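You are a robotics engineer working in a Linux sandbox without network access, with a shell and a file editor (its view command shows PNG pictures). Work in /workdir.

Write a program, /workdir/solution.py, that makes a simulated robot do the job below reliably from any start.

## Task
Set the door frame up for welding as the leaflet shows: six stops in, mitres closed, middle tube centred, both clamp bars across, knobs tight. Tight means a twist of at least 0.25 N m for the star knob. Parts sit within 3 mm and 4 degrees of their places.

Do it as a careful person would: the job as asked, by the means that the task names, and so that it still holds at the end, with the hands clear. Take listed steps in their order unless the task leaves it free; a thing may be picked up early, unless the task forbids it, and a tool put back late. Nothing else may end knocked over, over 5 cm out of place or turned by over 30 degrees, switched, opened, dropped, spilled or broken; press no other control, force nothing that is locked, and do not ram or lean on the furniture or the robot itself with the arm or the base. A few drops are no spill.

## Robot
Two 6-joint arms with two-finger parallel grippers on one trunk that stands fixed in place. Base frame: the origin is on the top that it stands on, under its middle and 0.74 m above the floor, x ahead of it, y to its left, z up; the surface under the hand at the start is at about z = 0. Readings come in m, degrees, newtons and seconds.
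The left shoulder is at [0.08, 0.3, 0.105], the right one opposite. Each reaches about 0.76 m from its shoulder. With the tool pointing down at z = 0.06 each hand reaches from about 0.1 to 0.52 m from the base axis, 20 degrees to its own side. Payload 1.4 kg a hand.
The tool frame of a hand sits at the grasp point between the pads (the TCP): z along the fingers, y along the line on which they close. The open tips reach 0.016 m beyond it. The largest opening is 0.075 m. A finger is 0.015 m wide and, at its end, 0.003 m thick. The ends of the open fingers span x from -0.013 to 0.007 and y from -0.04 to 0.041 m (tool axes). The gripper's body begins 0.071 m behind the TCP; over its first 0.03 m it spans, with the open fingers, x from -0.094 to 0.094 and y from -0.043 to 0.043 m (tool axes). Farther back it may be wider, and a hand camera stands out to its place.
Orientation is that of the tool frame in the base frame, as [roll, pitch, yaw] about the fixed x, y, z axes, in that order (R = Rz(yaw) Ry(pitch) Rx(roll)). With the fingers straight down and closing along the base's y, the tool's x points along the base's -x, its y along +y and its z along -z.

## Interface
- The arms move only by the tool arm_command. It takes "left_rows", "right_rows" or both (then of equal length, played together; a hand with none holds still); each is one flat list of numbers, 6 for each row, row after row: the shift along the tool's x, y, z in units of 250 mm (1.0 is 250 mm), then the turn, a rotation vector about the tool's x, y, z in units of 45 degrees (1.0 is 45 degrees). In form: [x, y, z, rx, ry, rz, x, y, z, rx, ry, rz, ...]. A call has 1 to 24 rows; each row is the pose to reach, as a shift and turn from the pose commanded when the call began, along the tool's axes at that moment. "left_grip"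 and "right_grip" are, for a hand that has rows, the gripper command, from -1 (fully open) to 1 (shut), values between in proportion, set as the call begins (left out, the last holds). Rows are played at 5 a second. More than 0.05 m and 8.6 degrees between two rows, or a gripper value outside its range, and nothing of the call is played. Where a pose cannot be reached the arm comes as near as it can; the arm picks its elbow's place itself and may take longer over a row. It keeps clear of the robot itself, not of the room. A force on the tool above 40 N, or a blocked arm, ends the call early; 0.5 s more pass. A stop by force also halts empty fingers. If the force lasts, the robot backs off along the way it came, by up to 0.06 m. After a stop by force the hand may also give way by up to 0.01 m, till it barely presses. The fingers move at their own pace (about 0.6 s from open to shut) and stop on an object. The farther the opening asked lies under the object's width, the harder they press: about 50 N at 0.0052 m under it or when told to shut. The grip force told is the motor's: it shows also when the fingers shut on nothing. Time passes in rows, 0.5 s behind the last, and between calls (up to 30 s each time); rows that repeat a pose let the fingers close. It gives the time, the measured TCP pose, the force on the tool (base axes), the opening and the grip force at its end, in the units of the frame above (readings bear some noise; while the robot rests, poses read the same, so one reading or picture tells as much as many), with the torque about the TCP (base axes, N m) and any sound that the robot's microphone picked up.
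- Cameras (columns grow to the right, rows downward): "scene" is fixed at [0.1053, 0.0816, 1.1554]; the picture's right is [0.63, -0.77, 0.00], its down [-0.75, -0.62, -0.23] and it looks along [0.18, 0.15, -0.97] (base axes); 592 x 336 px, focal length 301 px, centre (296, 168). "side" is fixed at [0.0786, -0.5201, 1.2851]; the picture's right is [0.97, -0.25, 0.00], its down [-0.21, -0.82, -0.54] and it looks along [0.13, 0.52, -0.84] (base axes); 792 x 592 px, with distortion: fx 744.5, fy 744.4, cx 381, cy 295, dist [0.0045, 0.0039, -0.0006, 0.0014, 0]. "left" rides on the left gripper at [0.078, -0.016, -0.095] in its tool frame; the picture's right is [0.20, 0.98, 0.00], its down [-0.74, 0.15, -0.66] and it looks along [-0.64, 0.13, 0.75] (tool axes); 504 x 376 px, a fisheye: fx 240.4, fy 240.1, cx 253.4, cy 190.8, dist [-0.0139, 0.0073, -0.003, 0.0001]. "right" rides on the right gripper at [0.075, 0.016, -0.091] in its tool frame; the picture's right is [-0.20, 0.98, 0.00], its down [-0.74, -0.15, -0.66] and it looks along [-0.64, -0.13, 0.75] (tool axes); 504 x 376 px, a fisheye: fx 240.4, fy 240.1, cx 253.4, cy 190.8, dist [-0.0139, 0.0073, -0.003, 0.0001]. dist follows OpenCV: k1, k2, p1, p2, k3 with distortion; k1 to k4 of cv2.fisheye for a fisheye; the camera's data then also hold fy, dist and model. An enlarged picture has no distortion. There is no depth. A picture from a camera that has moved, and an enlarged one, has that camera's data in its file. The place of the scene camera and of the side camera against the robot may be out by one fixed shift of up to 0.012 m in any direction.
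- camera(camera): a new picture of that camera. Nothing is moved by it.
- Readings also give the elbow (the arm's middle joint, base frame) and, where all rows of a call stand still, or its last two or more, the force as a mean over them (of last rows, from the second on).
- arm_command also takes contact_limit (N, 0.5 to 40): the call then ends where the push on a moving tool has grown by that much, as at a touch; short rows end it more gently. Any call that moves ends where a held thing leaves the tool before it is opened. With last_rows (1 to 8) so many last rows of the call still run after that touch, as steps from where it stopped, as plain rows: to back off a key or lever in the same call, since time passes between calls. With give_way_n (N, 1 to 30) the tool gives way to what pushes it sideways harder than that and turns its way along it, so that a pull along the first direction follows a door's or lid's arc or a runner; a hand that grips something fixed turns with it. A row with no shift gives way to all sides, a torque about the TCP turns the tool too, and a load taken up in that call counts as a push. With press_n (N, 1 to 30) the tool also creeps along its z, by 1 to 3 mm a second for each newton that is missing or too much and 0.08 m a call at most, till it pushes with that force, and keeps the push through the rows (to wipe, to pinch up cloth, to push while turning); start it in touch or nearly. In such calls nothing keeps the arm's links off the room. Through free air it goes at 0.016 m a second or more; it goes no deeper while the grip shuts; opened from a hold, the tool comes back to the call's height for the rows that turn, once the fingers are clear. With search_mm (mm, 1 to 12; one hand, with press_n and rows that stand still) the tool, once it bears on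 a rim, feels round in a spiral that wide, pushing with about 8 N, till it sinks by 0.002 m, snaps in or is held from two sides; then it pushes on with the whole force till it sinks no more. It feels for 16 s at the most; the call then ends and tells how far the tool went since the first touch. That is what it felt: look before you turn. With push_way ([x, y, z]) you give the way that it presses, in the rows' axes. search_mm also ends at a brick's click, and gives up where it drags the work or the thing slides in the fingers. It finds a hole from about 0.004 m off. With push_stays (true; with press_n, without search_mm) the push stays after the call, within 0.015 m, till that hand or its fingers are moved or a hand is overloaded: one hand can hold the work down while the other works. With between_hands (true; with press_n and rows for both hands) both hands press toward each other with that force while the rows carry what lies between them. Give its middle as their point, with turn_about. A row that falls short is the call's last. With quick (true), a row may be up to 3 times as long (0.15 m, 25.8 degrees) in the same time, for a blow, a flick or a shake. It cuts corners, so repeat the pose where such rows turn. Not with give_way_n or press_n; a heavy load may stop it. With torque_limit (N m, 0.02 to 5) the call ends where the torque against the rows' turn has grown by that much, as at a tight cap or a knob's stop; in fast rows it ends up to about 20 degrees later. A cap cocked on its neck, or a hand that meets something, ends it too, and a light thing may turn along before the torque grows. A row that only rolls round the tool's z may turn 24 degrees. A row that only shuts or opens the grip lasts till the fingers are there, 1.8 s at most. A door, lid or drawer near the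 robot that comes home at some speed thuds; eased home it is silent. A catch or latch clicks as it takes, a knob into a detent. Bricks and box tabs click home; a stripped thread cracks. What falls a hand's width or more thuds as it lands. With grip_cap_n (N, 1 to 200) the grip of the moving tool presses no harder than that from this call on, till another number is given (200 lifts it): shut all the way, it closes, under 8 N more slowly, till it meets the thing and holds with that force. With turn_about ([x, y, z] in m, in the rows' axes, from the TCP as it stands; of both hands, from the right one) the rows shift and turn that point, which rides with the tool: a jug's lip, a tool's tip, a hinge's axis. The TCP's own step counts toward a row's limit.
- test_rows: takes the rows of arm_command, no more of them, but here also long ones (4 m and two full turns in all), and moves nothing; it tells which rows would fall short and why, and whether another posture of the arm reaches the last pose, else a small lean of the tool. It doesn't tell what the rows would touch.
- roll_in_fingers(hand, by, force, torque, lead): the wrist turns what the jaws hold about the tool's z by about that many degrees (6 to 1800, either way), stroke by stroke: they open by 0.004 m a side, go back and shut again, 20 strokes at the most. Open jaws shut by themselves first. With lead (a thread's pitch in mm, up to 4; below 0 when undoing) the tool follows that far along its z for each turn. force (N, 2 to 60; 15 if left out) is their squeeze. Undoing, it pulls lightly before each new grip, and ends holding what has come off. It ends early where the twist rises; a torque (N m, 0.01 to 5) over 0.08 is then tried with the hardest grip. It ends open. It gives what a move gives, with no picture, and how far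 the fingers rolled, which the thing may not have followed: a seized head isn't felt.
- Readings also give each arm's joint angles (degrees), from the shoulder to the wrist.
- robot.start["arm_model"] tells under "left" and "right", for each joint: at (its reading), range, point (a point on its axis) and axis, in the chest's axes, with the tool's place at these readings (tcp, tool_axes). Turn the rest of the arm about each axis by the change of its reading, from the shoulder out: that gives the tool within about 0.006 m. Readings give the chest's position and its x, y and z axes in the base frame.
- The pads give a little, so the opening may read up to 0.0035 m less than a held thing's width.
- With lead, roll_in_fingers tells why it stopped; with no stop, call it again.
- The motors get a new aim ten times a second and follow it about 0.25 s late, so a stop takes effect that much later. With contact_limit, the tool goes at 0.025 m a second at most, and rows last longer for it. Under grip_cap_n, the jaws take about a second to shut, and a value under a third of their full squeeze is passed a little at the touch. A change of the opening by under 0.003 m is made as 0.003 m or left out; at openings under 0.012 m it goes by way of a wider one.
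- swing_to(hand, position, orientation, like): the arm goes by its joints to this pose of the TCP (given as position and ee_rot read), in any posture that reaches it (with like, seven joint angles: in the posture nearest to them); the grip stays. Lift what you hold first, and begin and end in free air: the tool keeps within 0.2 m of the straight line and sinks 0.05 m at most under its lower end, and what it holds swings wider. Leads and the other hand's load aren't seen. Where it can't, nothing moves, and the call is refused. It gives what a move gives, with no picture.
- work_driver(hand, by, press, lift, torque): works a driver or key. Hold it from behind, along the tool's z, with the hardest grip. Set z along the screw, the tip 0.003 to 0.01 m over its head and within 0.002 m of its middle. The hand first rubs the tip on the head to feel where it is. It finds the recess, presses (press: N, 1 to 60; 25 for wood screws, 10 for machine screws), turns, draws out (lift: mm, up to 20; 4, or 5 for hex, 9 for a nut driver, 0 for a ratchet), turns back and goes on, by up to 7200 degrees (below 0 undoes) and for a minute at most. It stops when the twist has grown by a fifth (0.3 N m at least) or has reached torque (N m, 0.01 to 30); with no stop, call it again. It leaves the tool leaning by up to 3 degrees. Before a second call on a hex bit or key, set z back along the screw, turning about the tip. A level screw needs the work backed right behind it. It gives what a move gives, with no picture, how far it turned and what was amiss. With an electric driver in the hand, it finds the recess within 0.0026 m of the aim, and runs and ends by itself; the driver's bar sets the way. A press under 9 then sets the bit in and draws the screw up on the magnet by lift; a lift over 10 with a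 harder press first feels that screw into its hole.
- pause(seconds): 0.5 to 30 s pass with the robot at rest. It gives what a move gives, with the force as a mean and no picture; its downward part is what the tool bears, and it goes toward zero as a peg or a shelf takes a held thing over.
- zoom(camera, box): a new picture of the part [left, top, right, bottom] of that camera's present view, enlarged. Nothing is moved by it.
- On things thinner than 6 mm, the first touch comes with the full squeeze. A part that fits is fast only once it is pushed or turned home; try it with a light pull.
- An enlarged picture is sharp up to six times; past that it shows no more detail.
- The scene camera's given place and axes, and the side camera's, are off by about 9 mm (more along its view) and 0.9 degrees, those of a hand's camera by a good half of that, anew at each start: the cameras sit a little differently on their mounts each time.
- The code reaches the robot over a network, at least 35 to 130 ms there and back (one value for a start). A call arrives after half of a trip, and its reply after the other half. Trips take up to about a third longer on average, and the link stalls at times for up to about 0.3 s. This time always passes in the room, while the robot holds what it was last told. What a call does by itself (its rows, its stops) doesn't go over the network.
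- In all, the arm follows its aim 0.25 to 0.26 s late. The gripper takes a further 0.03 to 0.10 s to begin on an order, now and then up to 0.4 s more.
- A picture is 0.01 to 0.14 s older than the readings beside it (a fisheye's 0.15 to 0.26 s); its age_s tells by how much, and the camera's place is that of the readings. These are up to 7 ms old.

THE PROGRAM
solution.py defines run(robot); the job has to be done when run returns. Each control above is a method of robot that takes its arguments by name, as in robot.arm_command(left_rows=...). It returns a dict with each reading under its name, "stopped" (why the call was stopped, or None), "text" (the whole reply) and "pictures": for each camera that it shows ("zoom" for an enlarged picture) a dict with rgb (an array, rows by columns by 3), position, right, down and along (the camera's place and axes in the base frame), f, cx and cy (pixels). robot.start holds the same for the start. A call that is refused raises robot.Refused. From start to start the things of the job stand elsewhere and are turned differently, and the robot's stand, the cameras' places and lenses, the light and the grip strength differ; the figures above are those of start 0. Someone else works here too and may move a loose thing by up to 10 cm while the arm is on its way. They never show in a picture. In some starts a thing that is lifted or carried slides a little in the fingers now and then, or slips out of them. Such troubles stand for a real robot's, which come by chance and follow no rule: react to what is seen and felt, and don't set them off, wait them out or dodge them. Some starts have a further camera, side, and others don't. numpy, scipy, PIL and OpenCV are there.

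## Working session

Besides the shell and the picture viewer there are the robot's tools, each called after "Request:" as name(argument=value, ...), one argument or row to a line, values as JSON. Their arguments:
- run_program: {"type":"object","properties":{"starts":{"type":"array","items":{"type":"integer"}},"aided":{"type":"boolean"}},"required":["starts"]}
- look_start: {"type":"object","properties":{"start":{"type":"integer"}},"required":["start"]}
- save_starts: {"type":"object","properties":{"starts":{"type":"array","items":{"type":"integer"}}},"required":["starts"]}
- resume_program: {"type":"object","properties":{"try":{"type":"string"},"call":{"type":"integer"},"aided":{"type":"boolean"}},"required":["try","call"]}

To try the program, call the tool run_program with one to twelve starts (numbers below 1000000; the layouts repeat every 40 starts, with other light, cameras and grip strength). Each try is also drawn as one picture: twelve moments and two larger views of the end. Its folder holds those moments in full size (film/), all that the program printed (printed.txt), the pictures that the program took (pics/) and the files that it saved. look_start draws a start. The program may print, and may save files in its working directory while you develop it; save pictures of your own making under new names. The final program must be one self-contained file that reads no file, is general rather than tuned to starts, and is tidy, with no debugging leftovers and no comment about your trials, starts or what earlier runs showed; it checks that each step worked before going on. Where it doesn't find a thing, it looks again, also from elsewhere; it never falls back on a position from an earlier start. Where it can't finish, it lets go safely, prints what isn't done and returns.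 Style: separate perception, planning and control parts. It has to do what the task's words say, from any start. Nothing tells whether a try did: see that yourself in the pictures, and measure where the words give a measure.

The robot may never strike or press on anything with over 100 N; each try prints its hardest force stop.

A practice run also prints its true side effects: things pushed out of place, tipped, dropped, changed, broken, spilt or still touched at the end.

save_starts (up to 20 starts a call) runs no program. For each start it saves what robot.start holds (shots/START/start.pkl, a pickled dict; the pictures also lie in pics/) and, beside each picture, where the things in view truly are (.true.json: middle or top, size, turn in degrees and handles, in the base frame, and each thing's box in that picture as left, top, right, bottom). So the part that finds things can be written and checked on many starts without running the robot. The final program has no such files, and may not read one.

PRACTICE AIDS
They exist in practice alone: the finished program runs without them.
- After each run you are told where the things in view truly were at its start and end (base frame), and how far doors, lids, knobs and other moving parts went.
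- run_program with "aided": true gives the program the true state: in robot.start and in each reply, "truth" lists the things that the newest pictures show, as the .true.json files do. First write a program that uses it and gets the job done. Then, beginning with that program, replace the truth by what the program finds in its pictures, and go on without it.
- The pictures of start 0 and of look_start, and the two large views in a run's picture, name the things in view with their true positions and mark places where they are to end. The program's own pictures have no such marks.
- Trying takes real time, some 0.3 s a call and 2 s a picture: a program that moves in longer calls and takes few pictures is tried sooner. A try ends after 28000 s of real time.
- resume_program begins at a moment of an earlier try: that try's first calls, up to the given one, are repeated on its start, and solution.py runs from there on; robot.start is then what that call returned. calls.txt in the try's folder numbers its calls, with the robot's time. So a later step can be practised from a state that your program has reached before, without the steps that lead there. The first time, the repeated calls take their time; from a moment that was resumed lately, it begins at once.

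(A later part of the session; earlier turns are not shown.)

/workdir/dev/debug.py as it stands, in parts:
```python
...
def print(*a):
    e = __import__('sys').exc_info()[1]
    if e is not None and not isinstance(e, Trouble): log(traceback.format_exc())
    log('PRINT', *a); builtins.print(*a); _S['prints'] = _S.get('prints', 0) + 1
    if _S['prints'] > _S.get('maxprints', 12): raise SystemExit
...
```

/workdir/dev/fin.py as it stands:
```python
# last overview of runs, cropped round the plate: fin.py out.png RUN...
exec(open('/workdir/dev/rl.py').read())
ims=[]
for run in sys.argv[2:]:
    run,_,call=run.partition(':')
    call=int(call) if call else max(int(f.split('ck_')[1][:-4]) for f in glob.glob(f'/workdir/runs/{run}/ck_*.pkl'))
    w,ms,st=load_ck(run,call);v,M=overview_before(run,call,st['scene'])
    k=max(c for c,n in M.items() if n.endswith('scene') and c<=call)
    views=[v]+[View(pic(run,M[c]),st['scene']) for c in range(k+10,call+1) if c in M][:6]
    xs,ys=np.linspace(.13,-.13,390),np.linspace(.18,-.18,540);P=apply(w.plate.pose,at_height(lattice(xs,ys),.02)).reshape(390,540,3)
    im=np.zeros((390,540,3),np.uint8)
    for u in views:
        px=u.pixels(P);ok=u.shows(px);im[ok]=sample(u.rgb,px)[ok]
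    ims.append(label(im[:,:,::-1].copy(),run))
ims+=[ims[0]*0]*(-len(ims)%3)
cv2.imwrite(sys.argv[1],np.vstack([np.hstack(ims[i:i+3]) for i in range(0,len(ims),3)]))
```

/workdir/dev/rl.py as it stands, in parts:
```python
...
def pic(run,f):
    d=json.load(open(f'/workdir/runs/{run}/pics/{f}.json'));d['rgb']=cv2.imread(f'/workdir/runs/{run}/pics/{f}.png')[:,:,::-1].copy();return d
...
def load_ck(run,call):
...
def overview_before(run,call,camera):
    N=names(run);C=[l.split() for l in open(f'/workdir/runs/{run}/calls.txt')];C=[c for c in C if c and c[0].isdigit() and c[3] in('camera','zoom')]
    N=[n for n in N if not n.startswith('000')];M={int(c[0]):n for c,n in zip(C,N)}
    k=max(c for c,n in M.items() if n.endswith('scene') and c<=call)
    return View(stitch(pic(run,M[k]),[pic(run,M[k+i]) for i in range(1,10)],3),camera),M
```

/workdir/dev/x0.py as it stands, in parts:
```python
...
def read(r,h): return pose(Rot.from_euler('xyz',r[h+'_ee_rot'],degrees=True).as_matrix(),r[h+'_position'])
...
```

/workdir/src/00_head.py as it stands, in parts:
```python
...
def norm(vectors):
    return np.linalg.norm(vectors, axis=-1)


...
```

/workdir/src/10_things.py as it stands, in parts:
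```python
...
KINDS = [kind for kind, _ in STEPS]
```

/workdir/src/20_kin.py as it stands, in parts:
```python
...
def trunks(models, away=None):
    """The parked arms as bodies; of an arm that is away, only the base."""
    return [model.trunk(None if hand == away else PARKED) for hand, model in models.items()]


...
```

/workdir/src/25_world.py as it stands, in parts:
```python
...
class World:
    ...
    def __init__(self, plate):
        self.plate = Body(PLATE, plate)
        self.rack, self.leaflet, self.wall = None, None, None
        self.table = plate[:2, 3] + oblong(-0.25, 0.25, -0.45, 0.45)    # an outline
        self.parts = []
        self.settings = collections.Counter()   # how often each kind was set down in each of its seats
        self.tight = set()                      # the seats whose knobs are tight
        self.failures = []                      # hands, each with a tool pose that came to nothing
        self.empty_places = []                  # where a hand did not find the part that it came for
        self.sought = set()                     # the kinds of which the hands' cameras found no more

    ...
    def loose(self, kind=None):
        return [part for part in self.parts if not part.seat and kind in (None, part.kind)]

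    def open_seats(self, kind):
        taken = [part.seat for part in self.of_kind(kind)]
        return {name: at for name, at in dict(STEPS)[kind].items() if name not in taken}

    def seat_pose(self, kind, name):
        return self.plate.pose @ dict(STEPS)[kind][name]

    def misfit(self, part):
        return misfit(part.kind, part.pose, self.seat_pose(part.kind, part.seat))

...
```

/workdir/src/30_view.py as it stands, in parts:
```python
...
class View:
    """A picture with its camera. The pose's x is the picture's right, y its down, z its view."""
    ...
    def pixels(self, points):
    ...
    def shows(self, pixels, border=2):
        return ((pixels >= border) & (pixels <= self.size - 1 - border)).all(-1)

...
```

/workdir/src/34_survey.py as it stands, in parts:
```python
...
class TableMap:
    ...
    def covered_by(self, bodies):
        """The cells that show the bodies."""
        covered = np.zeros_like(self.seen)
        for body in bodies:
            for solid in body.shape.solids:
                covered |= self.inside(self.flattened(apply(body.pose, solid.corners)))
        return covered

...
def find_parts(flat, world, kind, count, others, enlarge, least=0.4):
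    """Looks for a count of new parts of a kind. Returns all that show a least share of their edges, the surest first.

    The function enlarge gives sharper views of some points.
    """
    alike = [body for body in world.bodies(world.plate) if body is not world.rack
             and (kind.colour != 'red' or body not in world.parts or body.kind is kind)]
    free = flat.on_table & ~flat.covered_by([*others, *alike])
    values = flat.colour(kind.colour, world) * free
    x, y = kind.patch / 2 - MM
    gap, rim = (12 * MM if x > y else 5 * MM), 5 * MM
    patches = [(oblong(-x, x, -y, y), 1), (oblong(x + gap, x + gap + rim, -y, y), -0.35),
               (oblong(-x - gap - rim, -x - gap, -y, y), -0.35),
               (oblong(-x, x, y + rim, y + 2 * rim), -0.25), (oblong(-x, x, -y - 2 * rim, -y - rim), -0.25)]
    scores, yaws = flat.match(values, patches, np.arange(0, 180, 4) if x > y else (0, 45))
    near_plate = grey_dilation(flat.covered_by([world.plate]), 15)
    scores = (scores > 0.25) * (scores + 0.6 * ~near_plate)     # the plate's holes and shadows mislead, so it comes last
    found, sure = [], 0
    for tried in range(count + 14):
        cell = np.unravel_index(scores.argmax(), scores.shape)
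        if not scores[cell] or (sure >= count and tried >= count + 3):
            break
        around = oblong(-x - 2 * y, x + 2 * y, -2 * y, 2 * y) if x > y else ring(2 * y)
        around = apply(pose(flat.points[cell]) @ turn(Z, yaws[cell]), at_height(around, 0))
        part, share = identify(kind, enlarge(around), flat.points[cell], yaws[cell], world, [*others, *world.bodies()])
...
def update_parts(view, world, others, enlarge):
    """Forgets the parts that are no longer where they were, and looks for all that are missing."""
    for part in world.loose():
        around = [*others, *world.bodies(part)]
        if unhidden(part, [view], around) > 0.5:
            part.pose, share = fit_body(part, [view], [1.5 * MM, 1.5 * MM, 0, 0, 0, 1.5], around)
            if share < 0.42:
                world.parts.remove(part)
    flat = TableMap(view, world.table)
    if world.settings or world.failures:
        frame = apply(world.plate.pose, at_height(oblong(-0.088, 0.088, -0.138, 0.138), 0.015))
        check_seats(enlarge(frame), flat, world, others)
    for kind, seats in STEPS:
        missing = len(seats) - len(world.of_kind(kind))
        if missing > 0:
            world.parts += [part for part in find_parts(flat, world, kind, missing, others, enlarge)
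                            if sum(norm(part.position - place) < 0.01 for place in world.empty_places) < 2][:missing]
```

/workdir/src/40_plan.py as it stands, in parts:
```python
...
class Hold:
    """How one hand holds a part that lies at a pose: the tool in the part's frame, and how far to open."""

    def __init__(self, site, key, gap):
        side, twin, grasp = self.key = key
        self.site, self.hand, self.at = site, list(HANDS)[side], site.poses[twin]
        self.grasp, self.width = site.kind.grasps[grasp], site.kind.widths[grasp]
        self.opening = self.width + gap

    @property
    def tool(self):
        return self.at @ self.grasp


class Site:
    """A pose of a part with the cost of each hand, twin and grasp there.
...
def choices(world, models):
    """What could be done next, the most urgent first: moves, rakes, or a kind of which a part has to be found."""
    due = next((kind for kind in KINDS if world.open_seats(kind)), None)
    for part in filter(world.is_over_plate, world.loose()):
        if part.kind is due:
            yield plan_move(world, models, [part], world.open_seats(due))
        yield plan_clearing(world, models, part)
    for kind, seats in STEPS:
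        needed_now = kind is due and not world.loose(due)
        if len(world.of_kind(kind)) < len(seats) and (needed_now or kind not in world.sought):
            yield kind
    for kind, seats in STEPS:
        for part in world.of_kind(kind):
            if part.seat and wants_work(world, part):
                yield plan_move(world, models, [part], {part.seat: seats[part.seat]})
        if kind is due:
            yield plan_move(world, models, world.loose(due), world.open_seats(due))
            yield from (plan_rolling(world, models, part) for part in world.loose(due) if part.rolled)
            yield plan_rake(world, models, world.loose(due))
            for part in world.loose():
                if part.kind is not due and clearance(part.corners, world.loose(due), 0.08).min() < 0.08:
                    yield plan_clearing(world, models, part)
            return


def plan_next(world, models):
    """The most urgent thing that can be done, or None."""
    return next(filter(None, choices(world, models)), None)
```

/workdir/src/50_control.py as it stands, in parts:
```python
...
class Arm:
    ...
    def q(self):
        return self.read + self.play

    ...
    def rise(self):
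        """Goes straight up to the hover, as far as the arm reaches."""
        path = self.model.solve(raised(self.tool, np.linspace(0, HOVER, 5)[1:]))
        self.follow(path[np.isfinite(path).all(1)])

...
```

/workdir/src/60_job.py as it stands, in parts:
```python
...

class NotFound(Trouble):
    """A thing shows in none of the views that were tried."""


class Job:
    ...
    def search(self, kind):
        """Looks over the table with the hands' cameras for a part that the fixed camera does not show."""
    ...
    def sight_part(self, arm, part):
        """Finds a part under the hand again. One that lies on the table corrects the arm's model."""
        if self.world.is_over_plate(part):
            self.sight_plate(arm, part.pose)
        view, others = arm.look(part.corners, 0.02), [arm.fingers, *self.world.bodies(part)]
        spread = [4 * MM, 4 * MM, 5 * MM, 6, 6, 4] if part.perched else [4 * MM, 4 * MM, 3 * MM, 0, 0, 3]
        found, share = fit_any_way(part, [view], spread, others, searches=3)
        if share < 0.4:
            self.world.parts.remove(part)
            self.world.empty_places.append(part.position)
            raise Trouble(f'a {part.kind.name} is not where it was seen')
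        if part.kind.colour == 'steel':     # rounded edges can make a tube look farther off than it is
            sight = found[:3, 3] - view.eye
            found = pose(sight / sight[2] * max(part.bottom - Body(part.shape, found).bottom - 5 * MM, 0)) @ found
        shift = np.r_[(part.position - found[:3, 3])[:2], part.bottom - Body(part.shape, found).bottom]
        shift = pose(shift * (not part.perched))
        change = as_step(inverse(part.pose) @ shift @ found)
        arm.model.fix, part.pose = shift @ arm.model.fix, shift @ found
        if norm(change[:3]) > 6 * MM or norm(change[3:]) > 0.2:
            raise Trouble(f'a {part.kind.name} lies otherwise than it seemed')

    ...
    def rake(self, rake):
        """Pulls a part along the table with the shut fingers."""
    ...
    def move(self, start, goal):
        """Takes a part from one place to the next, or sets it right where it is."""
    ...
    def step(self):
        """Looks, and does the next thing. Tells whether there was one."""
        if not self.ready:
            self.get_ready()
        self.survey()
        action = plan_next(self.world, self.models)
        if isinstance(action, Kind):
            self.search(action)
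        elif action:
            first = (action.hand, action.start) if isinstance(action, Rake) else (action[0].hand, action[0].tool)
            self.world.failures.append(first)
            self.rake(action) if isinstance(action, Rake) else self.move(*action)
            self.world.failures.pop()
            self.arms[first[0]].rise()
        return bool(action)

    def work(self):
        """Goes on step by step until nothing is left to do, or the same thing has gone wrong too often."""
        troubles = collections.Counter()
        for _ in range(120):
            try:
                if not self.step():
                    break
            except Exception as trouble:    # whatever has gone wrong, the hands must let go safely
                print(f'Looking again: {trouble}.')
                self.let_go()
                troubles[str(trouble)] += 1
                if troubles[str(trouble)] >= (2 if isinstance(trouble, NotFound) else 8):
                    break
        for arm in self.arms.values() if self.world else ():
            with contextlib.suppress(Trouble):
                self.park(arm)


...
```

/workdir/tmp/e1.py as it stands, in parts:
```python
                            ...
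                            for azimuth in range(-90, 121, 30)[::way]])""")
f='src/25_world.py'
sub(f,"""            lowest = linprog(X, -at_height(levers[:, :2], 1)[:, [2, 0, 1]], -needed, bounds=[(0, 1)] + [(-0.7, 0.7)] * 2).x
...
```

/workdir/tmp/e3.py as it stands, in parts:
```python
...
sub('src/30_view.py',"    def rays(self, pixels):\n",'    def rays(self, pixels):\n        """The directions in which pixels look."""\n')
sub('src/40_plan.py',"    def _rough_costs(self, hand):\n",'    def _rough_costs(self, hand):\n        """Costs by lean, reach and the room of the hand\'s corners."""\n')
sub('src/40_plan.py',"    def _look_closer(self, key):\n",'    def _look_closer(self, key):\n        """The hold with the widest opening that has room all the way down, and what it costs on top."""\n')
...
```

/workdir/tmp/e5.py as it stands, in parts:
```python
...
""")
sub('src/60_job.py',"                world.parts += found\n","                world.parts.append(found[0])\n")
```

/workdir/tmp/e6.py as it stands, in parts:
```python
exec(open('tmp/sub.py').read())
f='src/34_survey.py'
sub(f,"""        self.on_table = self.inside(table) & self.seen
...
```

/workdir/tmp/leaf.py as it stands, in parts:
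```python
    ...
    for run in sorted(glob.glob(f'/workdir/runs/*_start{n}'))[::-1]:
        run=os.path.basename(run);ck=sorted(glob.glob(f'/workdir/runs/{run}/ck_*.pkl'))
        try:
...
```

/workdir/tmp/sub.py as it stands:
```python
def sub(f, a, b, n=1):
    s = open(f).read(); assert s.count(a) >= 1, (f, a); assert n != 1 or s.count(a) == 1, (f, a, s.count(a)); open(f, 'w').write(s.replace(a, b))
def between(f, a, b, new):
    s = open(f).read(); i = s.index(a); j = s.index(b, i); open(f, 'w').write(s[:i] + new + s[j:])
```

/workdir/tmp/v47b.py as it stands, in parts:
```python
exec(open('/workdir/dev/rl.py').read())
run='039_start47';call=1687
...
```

```bash
cd /workdir && cat > tmp/e7.py <<'E'
exec(open('tmp/sub.py').read())
f='src/34_survey.py'
sub(f,"     # the plate's holes and shadows mislead, so it comes last","     # its holes and shadows mislead, so it comes last")
sub(f,"    free = flat.on_table & ~flat.covered_by([*others, *alike])\n","    free = flat.on_table & ~flat.covered_by(alike) & ~grey_dilation(flat.covered_by(others), 9)\n")
f='src/25_world.py'
sub(f,"""    def seat_pose(self""",'''    @property
    def due(self):
        """The kind whose turn it is; None once all seats are taken."""
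        return next(filter(self.open_seats, KINDS), None)

    def seat_pose(self''')
sub(f,"""    def misfit(self, part):
""",'''    def dismiss(self, part, doubts=1):
        """Forgets a part. A place that has been doubted twice is left to the hands' cameras."""
        self.parts.remove(part)
        self.empty_places += [part.position] * doubts

    def is_dismissed(self, part):
        return sum(norm(part.position - place) < 0.01 for place in self.empty_places) >= 2

    def misfit(self, part):
''')
sub(f,"# where a hand did not find the part that it came for","# where parts were seen that a hand did not find or could not take")
f='src/34_survey.py'
sub(f,"""            world.parts += [part for part in find_parts(flat, world, kind, missing, others, enlarge)
                            if sum(norm(part.position - place) < 0.01 for place in world.empty_places) < 2][:missing]
""","""            found = find_parts(flat, world, kind, missing, others, enlarge)
            world.parts += [part for part in found if not world.is_dismissed(part)][:missing]
""")
sub('src/40_plan.py',"    due = next((kind for kind in KINDS if world.open_seats(kind)), None)\n","    due = world.due\n")
f='src/60_job.py'
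sub(f,"""            self.world.parts.remove(part)
            self.world.empty_places.append(part.position)
""","""            self.world.dismiss(part)
""")
sub(f,'''class NotFound(Trouble):
    """A thing shows in none of the views that were tried."""''','''class DeadEnd(Trouble):
    """A thing is not found, or cannot be taken; only one more try is worth while."""''')
sub(f,"NotFound","DeadEnd",n=3)
between(f,"        action = plan_next(self.world","    def work(self)",'''        world, action = self.world, plan_next(self.world, self.models)
        if isinstance(action, Kind):
            self.search(action)
        elif action:
            hand, tool = (action.hand, action.start) if isinstance(action, Rake) else (action[0].hand, action[0].tool)
            world.failures.append((hand, tool))
            if isinstance(action, Rake):
                self.rake(action)
            else:
                self.move(*action)
            world.failures.pop()
            self.arms[hand].rise()
        elif world.due:
            for part in world.loose(world.due):
                world.dismiss(part, doubts=2)
            raise DeadEnd(f'no hand can bring a {world.due.name} to its place')
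        return bool(action)

''')
E
python3 tmp/e7.py; ./b.sh; awk 'length>120 {print FILENAME":"FNR": "$0}' src/*.py; cat > dev/first.py <<'E'
exec(open('/workdir/dev/rl.py').read())
for run in sys.argv[1:]:
    call=min(int(f.split('_')[-1][:-4]) for f in glob.glob(f'/workdir/runs/{run}/ck_*.pkl'))
    try: w,ms,st=load_ck(run,call);v,M=overview_before(run,call,st['scene'])
    except Exception as e: print(run,'skip',repr(e)); continue
    old=w.parts;w.parts=[];k=max(c for c,n in M.items() if n.endswith('scene') and c<=call)
    Z_=[View(pic(run,M[c]),st['scene']) for c in range(k+10,call+1) if c in M];n=[0]
    def enlarge(P):
        n[0]+=1;S=sorted(Z_,key=lambda z:-z.shows(z.pixels(P)).sum())
        if S[0].shows(S[0].pixels(P)).all(): return S[:1]
        c=v.pixels(P).mean(0);S=[z for z in Z_ if z.shows(z.pixels(P.mean(0)),-150)]
        return S[:4] if len(S)>1 else [v]
    t0=time.time();update_parts(v,w,trunks(ms),enlarge)
    def un(A,B): return [(p.kind.name,(p.position*1e3).round().tolist()) for p in A if not any(q.kind is p.kind and misfit(p.kind,p.pose,q.pose)<.004 for q in B)]
    print(run,len(old),len(w.parts),'zooms',n[0],'t%.0f'%(time.time()-t0),'lost',un(old,w.parts),'new',un(w.parts,old),flush=True)
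E
R=$(ls -d runs/030_* runs/034_* runs/036_* runs/039_* | xargs -n1 basename); export OMP_NUM_THREADS=1 OPENBLAS_NUM_THREADS=1; python3 dev/first.py $(echo "$R" | awk 'NR%2') > tmp/f0.txt 2>&1 & python3 dev/first.py $(echo "$R" | awk 'NR%2==0') > tmp/f1.txt 2>&1; wait; cat tmp/f0.txt tmp/f1.txt | sort | cut -c1-220
```

```text
2493 solution.py
Still running in the background as job /tmp/bash_jobs.1000/dba3f8605528 (pid 10822).
```

```bash
cat /tmp/bash_jobs.1000/dba3f8605528/stdout | cut -c1-200; cat /tmp/bash_jobs.1000/dba3f8605528/stderr | tail
```

```text
2493 solution.py
030_start1 15 15 zooms 29 t28 lost [] new []
030_start11 15 15 zooms 26 t24 lost [] new []
030_start12 15 15 zooms 27 t23 lost [] new []
030_start13 15 15 zooms 28 t26 lost [] new []
030_start15 15 15 zooms 30 t29 lost [] new []
030_start16 15 15 zooms 27 t23 lost [] new []
030_start2 15 15 zooms 29 t21 lost [] new []
030_start28 15 15 zooms 27 t22 lost [] new []
030_start3 15 15 zooms 27 t23 lost [] new []
030_start31 15 15 zooms 28 t32 lost [] new []
030_start35 15 15 zooms 27 t29 lost [] new []
030_start4 15 15 zooms 26 t26 lost [] new []
034_start17 15 15 zooms 28 t27 lost [] new []
034_start18 15 15 zooms 27 t27 lost [] new []
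034_start19 15 15 zooms 29 t29 lost [] new []
034_start20 15 15 zooms 28 t32 lost [] new []
034_start21 15 15 zooms 25 t21 lost [] new []
034_start22 15 15 zooms 33 t26 lost [] new []
034_start24 15 15 zooms 25 t21 lost [] new []
034_start25 15 15 zooms 27 t22 lost [] new []
034_start26 15 15 zooms 29 t20 lost [] new []
034_start29 15 15 zooms 25 t23 lost [] new []
034_start30 15 15 zooms 28 t24 lost [] new []
034_start31 15 15 zooms 27 t24 lost [] new []
036_start1 15 15 zooms 29 t29 lost [] new []
036_start2 15 15 zooms 29 t30 lost [] new []
036_start25 15 15 zooms 27 t24 lost [] new []
036_start3 15 15 zooms 27 t24 lost [] new []
036_start32 15 15 zooms 28 t24 lost [] new []
036_start33 15 15 zooms 25 t23 lost [] new []
036_start34 15 15 zooms 29 t24 lost [] new []
036_start36 15 15 zooms 29 t26 lost [] new []
036_start37 15 15 zooms 30 t28 lost [] new []
036_start38 15 15 zooms 24 t22 lost [] new []
036_start39 15 15 zooms 27 t27 lost [] new []
036_start4 15 15 zooms 26 t27 lost [] new []
039_start114 15 15 zooms 29 t27 lost [] new []
039_start40 15 15 zooms 28 t25 lost [] new []
039_start41 15 15 zooms 26 t22 lost [] new []
039_start45 15 15 zooms 25 t26 lost [] new []
039_start46 15 15 zooms 27 t29 lost [] new []
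039_start47 15 15 zooms 26 t28 lost [] new []
039_start48 15 15 zooms 25 t29 lost [] new []
039_start49 15 15 zooms 29 t25 lost [] new []
039_start50 15 15 zooms 28 t23 lost [] new []
039_start74 15 15 zooms 29 t27 lost [] new []
039_start77 15 15 zooms 24 t24 lost [] new []
039_start79 15 15 zooms 27 t26 lost [] new []
```

```bash
cd /workdir && python3 dev/fin.py tmp/fin.png $(ls -d runs/039_* | xargs -n1 basename); for r in runs/039_*; do echo "$r: $(grep -E ' move |left the tool; the commanded pose is now the measured one$' $r/log.txt | grep -B1 STOPPED | grep ' move ' | sed -E 's/ +([0-9]+) +[0-9]+ +move (left|right) ([a-z ]+) (None|the|row|col|[A-F][1-4]).*/\3@\1/' | tr '\n' ';') | tight: $(grep 'stroke -> True' $r/log.txt | sed -E 's/.*twist ([0-9.]+).*/\1/' | tr '\n' ' ') | blocked $(grep -c 'sink -> False' $r/log.txt)"; done; cat dev/drop.py
```

```text
runs/039_start114: clamp bar@1331;star knob@1844; | tight: 0.89 1.24  | blocked 1
runs/039_start40: stop@388;long tube@580;short tube@1125;short tube@1218;clamp bar@1489; | tight: 0.82 0.76  | blocked 1
runs/039_start41: stop@341;stop@376; | tight: 0.93 0.59  | blocked 4
runs/039_start45: stop@331; | tight: 0.67 0.66  | blocked 1
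runs/039_start46: clamp bar@1483; | tight: 0.82 0.66  | blocked 3
runs/039_start47: clamp bar@1114;clamp bar@1629; | tight: 0.75  | blocked 1
runs/039_start48: stop@373;short tube@902; | tight: 0.90 0.89  | blocked 0
runs/039_start49: short tube@963;star knob@2035; | tight: 0.55 0.93  | blocked 1
runs/039_start50: stop@395;long tube@922; | tight: 0.82 0.78  | blocked 6
runs/039_start74:  | tight: 0.74 0.61  | blocked 3
runs/039_start77:  | tight: 0.86 0.97  | blocked 3
runs/039_start79: short tube@815; | tight: 0.64 0.63  | blocked 6
# fault injection: lets go of carried things now and then
_S['maxprints'] = 25
_D = dict(left=3, rng=None, mode=None)
def _drop(arm):
    _D['left'] -= 1; _D['mode'] = None
    log('PRINT DROP', arm.load.kind.name, (arm.load_pose[:3, 3] * 1e3).round())
    arm.set_opening(arm.width + 0.008, rows=2); arm._send([arm.command] * 3); arm.set_opening(0); arm.anchor(); raise Stopped('the held thing left the tool')
_carry0 = Job.carry
def _carry(self, start, goal):
    if _D['rng'] is None: _D['rng'] = np.random.default_rng(int(abs(self.arms['left'].model.zero).sum() * 1e6))
    rng = _D['rng']; kind = start.site.kind
    _D['mode'] = rng.choice(['way', 'hover', 'low'], p=[.5, .3, .2]) if _D['left'] and goal.site.seat and rng.uniform() < (0.1 if kind is STOP else 0.27) else None
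    try: return _carry0(self, start, goal)
    finally: _D['mode'] = None
Job.carry = _carry
_travel0 = Job.travel
def _travel(self, arm, q):
    if arm.load and _D['mode'] == 'way':
        f = arm.follow
        def cut(path, **k):
            del arm.follow; P = np.r_[[arm.q], path]; L = np.r_[0, np.cumsum(abs(np.diff(P, axis=0)).max(1) + 1e-6)]; s = _D['rng'].uniform(.55, 1) * L[-1]
            f(list(P[1:][L[1:] < s]) + [np.array([np.interp(s, L, c) for c in P.T])]); _drop(arm)
        arm.follow = cut
    _travel0(self, arm, q)
    if arm.load and _D['mode'] == 'hover': _drop(arm)
Job.travel = _travel
_guide0 = Job.guide
def _guide(self, arm, at, slack):
    if _D['mode'] == 'low': _drop(arm)
    return _guide0(self, arm, at, slack)
Job.guide = _guide
```

View /workdir/tmp/fin.png

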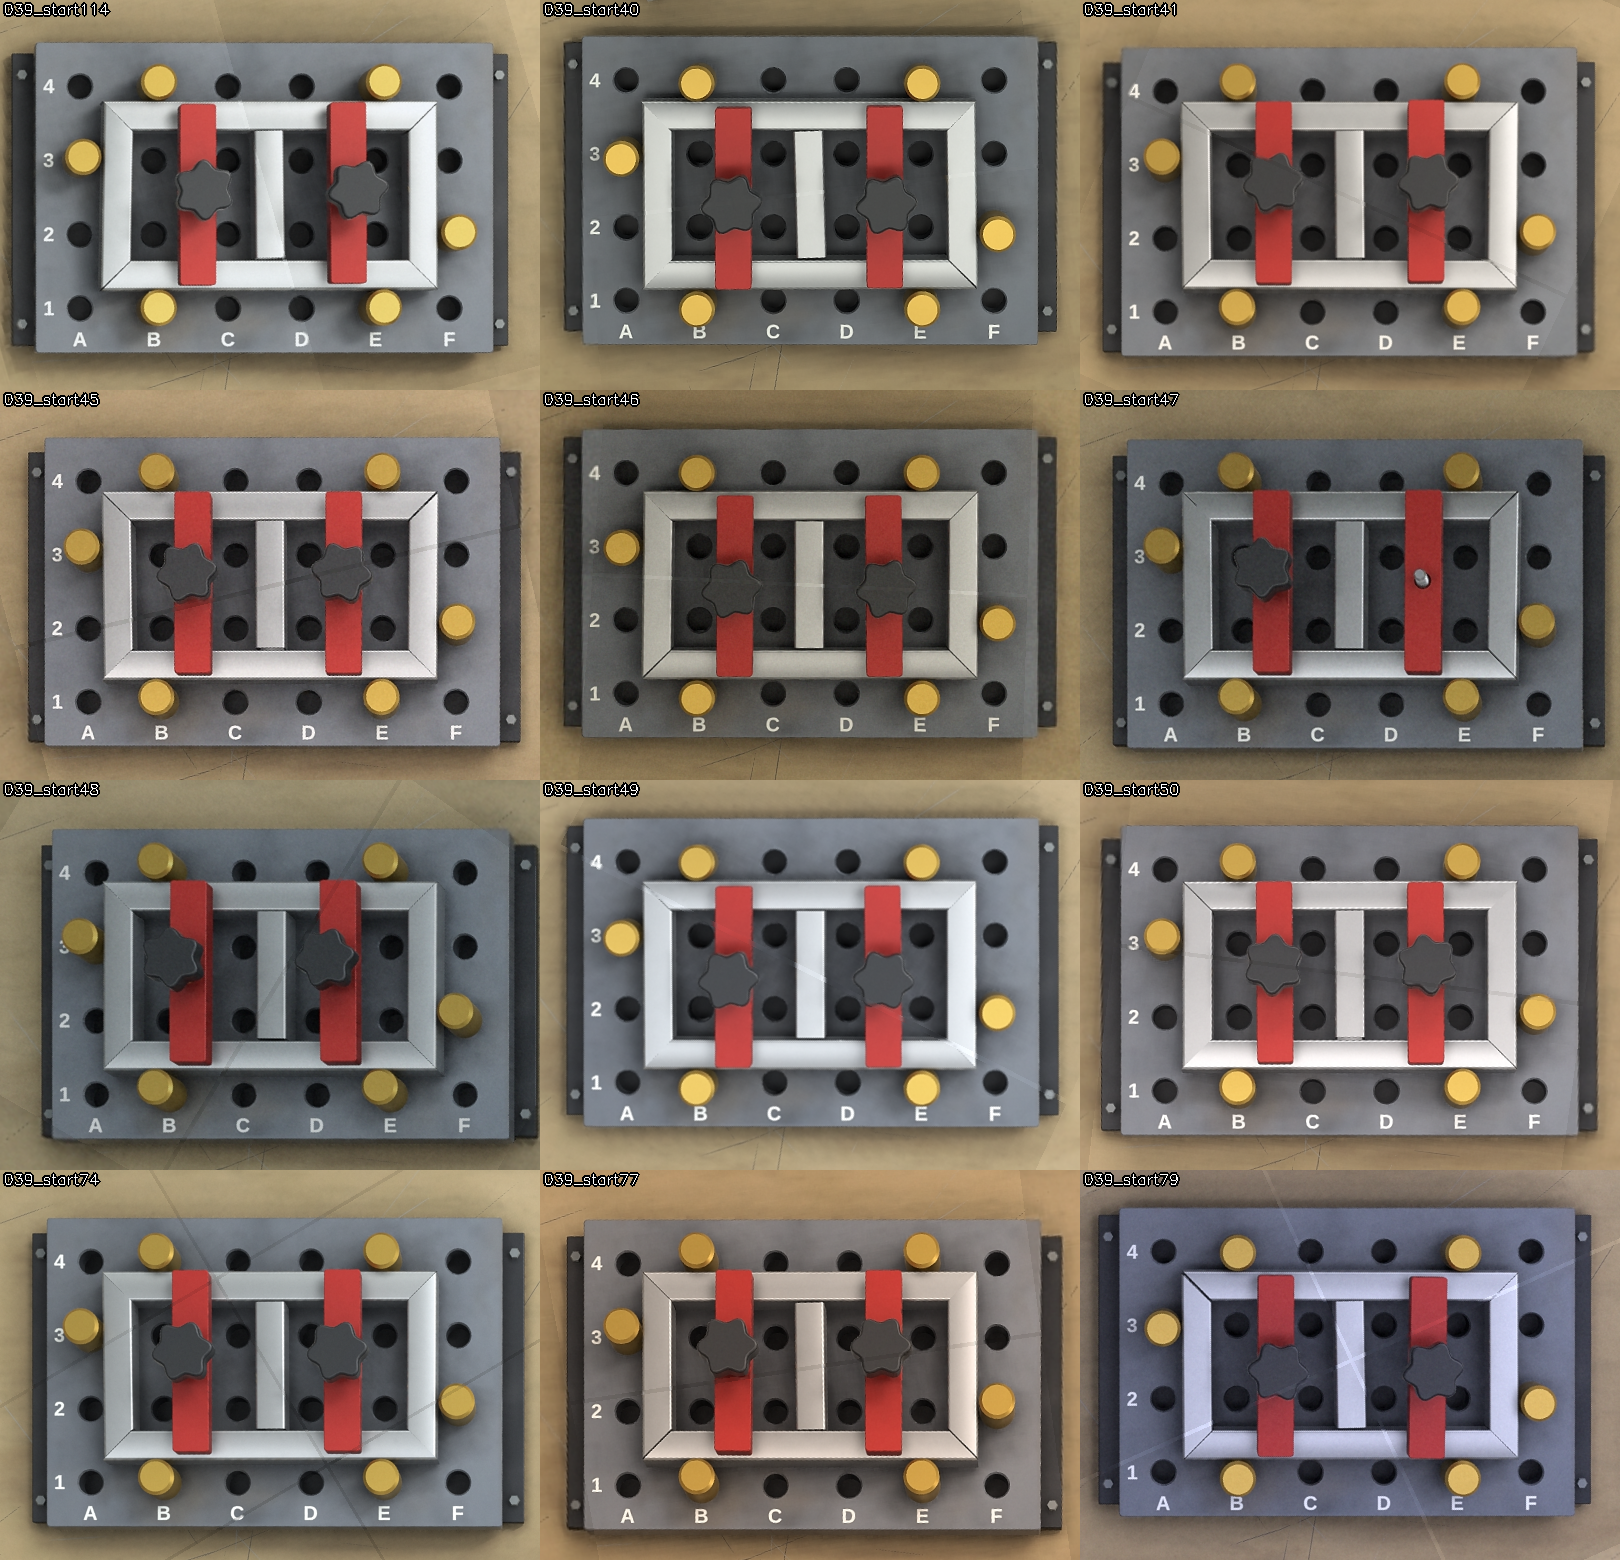

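```bash
cd /workdir && for r in 039_start49 039_start41 039_start114; do echo == $r; grep -E "stroke ->|STOPPED.*(torque|left the)|screw_on" runs/$r/log.txt | sed -E 's/.*STOPPED.*torque.*/T/; s/.*STOPPED.*left the.*/LEFT/; s/.*stroke -> (True|False) angle ([-0-9]+) twist ([0-9.]+) w ([0-9.]+)/\2:\3 \1/; s/ False//; s/.*screw_on.*/\n|/' | tr '\n' ' '; echo; done; cat runs/03[0-9]_*/log.txt | grep "stroke -> False" | sed -E 's/.*twist ([0-9.]+).*/\1/' | sort -n | awk '{a[NR]=$1} END {print NR, a[int(NR*.5)], a[int(NR*.9)], a[int(NR*.99)], a[NR]}';  cat runs/03[0-9]_*/log.txt | grep "stroke -> True" | sed -E 's/.*twist ([0-9.]+).*/\1/' | sort -n | tr '\n' ' '
```

```text
== 039_start49
LEFT  | 119:0.09 119:0.06 119:0.10 119:0.07 119:0.09 119:0.07 119:0.08 119:0.05 119:0.06 119:0.06 119:0.08 119:0.07 119:0.08 T 119:0.10 T 119:0.08 119:0.10 T 119:0.06 119:0.12 T 36:0.55 True  | 119:0.06 119:0.08 119:0.06 119:0.08 119:0.09 119:0.07 119:0.03 119:0.13 119:0.09 119:0.09 119:0.13 119:0.09 119:0.08 119:0.06 119:0.10 119:0.08 119:0.08 119:0.16 T LEFT 127:0.08 T 0:0.93 True 
== 039_start41
LEFT LEFT  | 119:0.08 119:0.13 119:0.07 119:0.10 119:0.07 119:0.13 T 119:0.07 119:0.07 119:0.08 119:0.07 119:0.09 119:0.08 119:0.07 119:0.15 T 120:0.07 119:0.07 119:0.10 119:0.15 T T 88:0.93 True  | 119:0.03 120:0.11 119:0.06 119:0.07 T 119:0.05 119:0.08 119:0.09 119:0.04 119:0.08 119:0.08 120:0.07 120:0.05 119:0.06 119:0.06 120:0.08 120:0.06 120:0.09 119:0.12 T 19:0.59 True 
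== 039_start114
LEFT  | 120:0.09 119:0.11 T 119:0.09 120:0.08 120:0.03 119:0.03 119:0.11 120:0.10 T 119:0.10 120:0.11 T 119:0.08 119:0.08 119:0.08 119:0.13 119:0.04 119:0.06 119:0.07 119:0.14 T T 84:0.89 True  | 119:0.07 119:0.11 120:0.06 120:0.05 120:0.11 119:0.12 119:0.10 119:0.11 119:0.09 120:0.04 120:0.11 120:0.09 120:0.04 119:0.06 119:0.09 119:0.06 119:0.12 119:0.15 T LEFT LEFT 129:0.04 T -0:1.24 True 
1534 0.08 0.12 0.17 0.25
0.52 0.54 0.55 0.57 0.57 0.57 0.58 0.59 0.59 0.61 0.61 0.62 0.63 0.64 0.64 0.66 0.66 0.66 0.66 0.67 0.67 0.67 0.68 0.68 0.68 0.71 0.71 0.71 0.72 0.72 0.74 0.74 0.74 0.75 0.75 0.76 0.77 0.77 0.77 0.77 0.78 0.78 0.79 0.80 0.81 0.82 0.82 0.82 0.82 0.84 0.84 0.84 0.84 0.85 0.85 0.86 0.86 0.86 0.87 0.87 0.88 0.89 0.89 0.89 0.89 0.89 0.90 0.90 0.90 0.90 0.91 0.91 0.91 0.92 0.93 0.93 0.94 0.95 0.96 0.97 0.97 0.97 1.02 1.09 1.24 
```

```bash
cd /workdir && ls && wc -l src/*.py && cat b.sh && ls runs | tail -20
```

```text
__pycache__
b.sh
dev
ls.sh
pics
r.sh
runs
shots
solution.py
src
start0
tmp
tp.sh
   106 src/00_head.py
   126 src/05_shape.py
   161 src/10_things.py
   140 src/20_kin.py
   123 src/25_world.py
   103 src/30_view.py
   125 src/31_fit.py
   100 src/32_plate.py
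   231 src/34_survey.py
   410 src/40_plan.py
   290 src/50_control.py
   409 src/60_job.py
  2324 total
#!/bin/sh
cat src/*.py dev/debug.py "$@" > solution.py && python3 -m py_compile solution.py && wc -l solution.py
036_start34
036_start36
036_start37
036_start38
036_start39
036_start4
037_start1
038_start34
039_start114
039_start40
039_start41
039_start45
039_start46
039_start47
039_start48
039_start49
039_start50
039_start74
039_start77
039_start79
```

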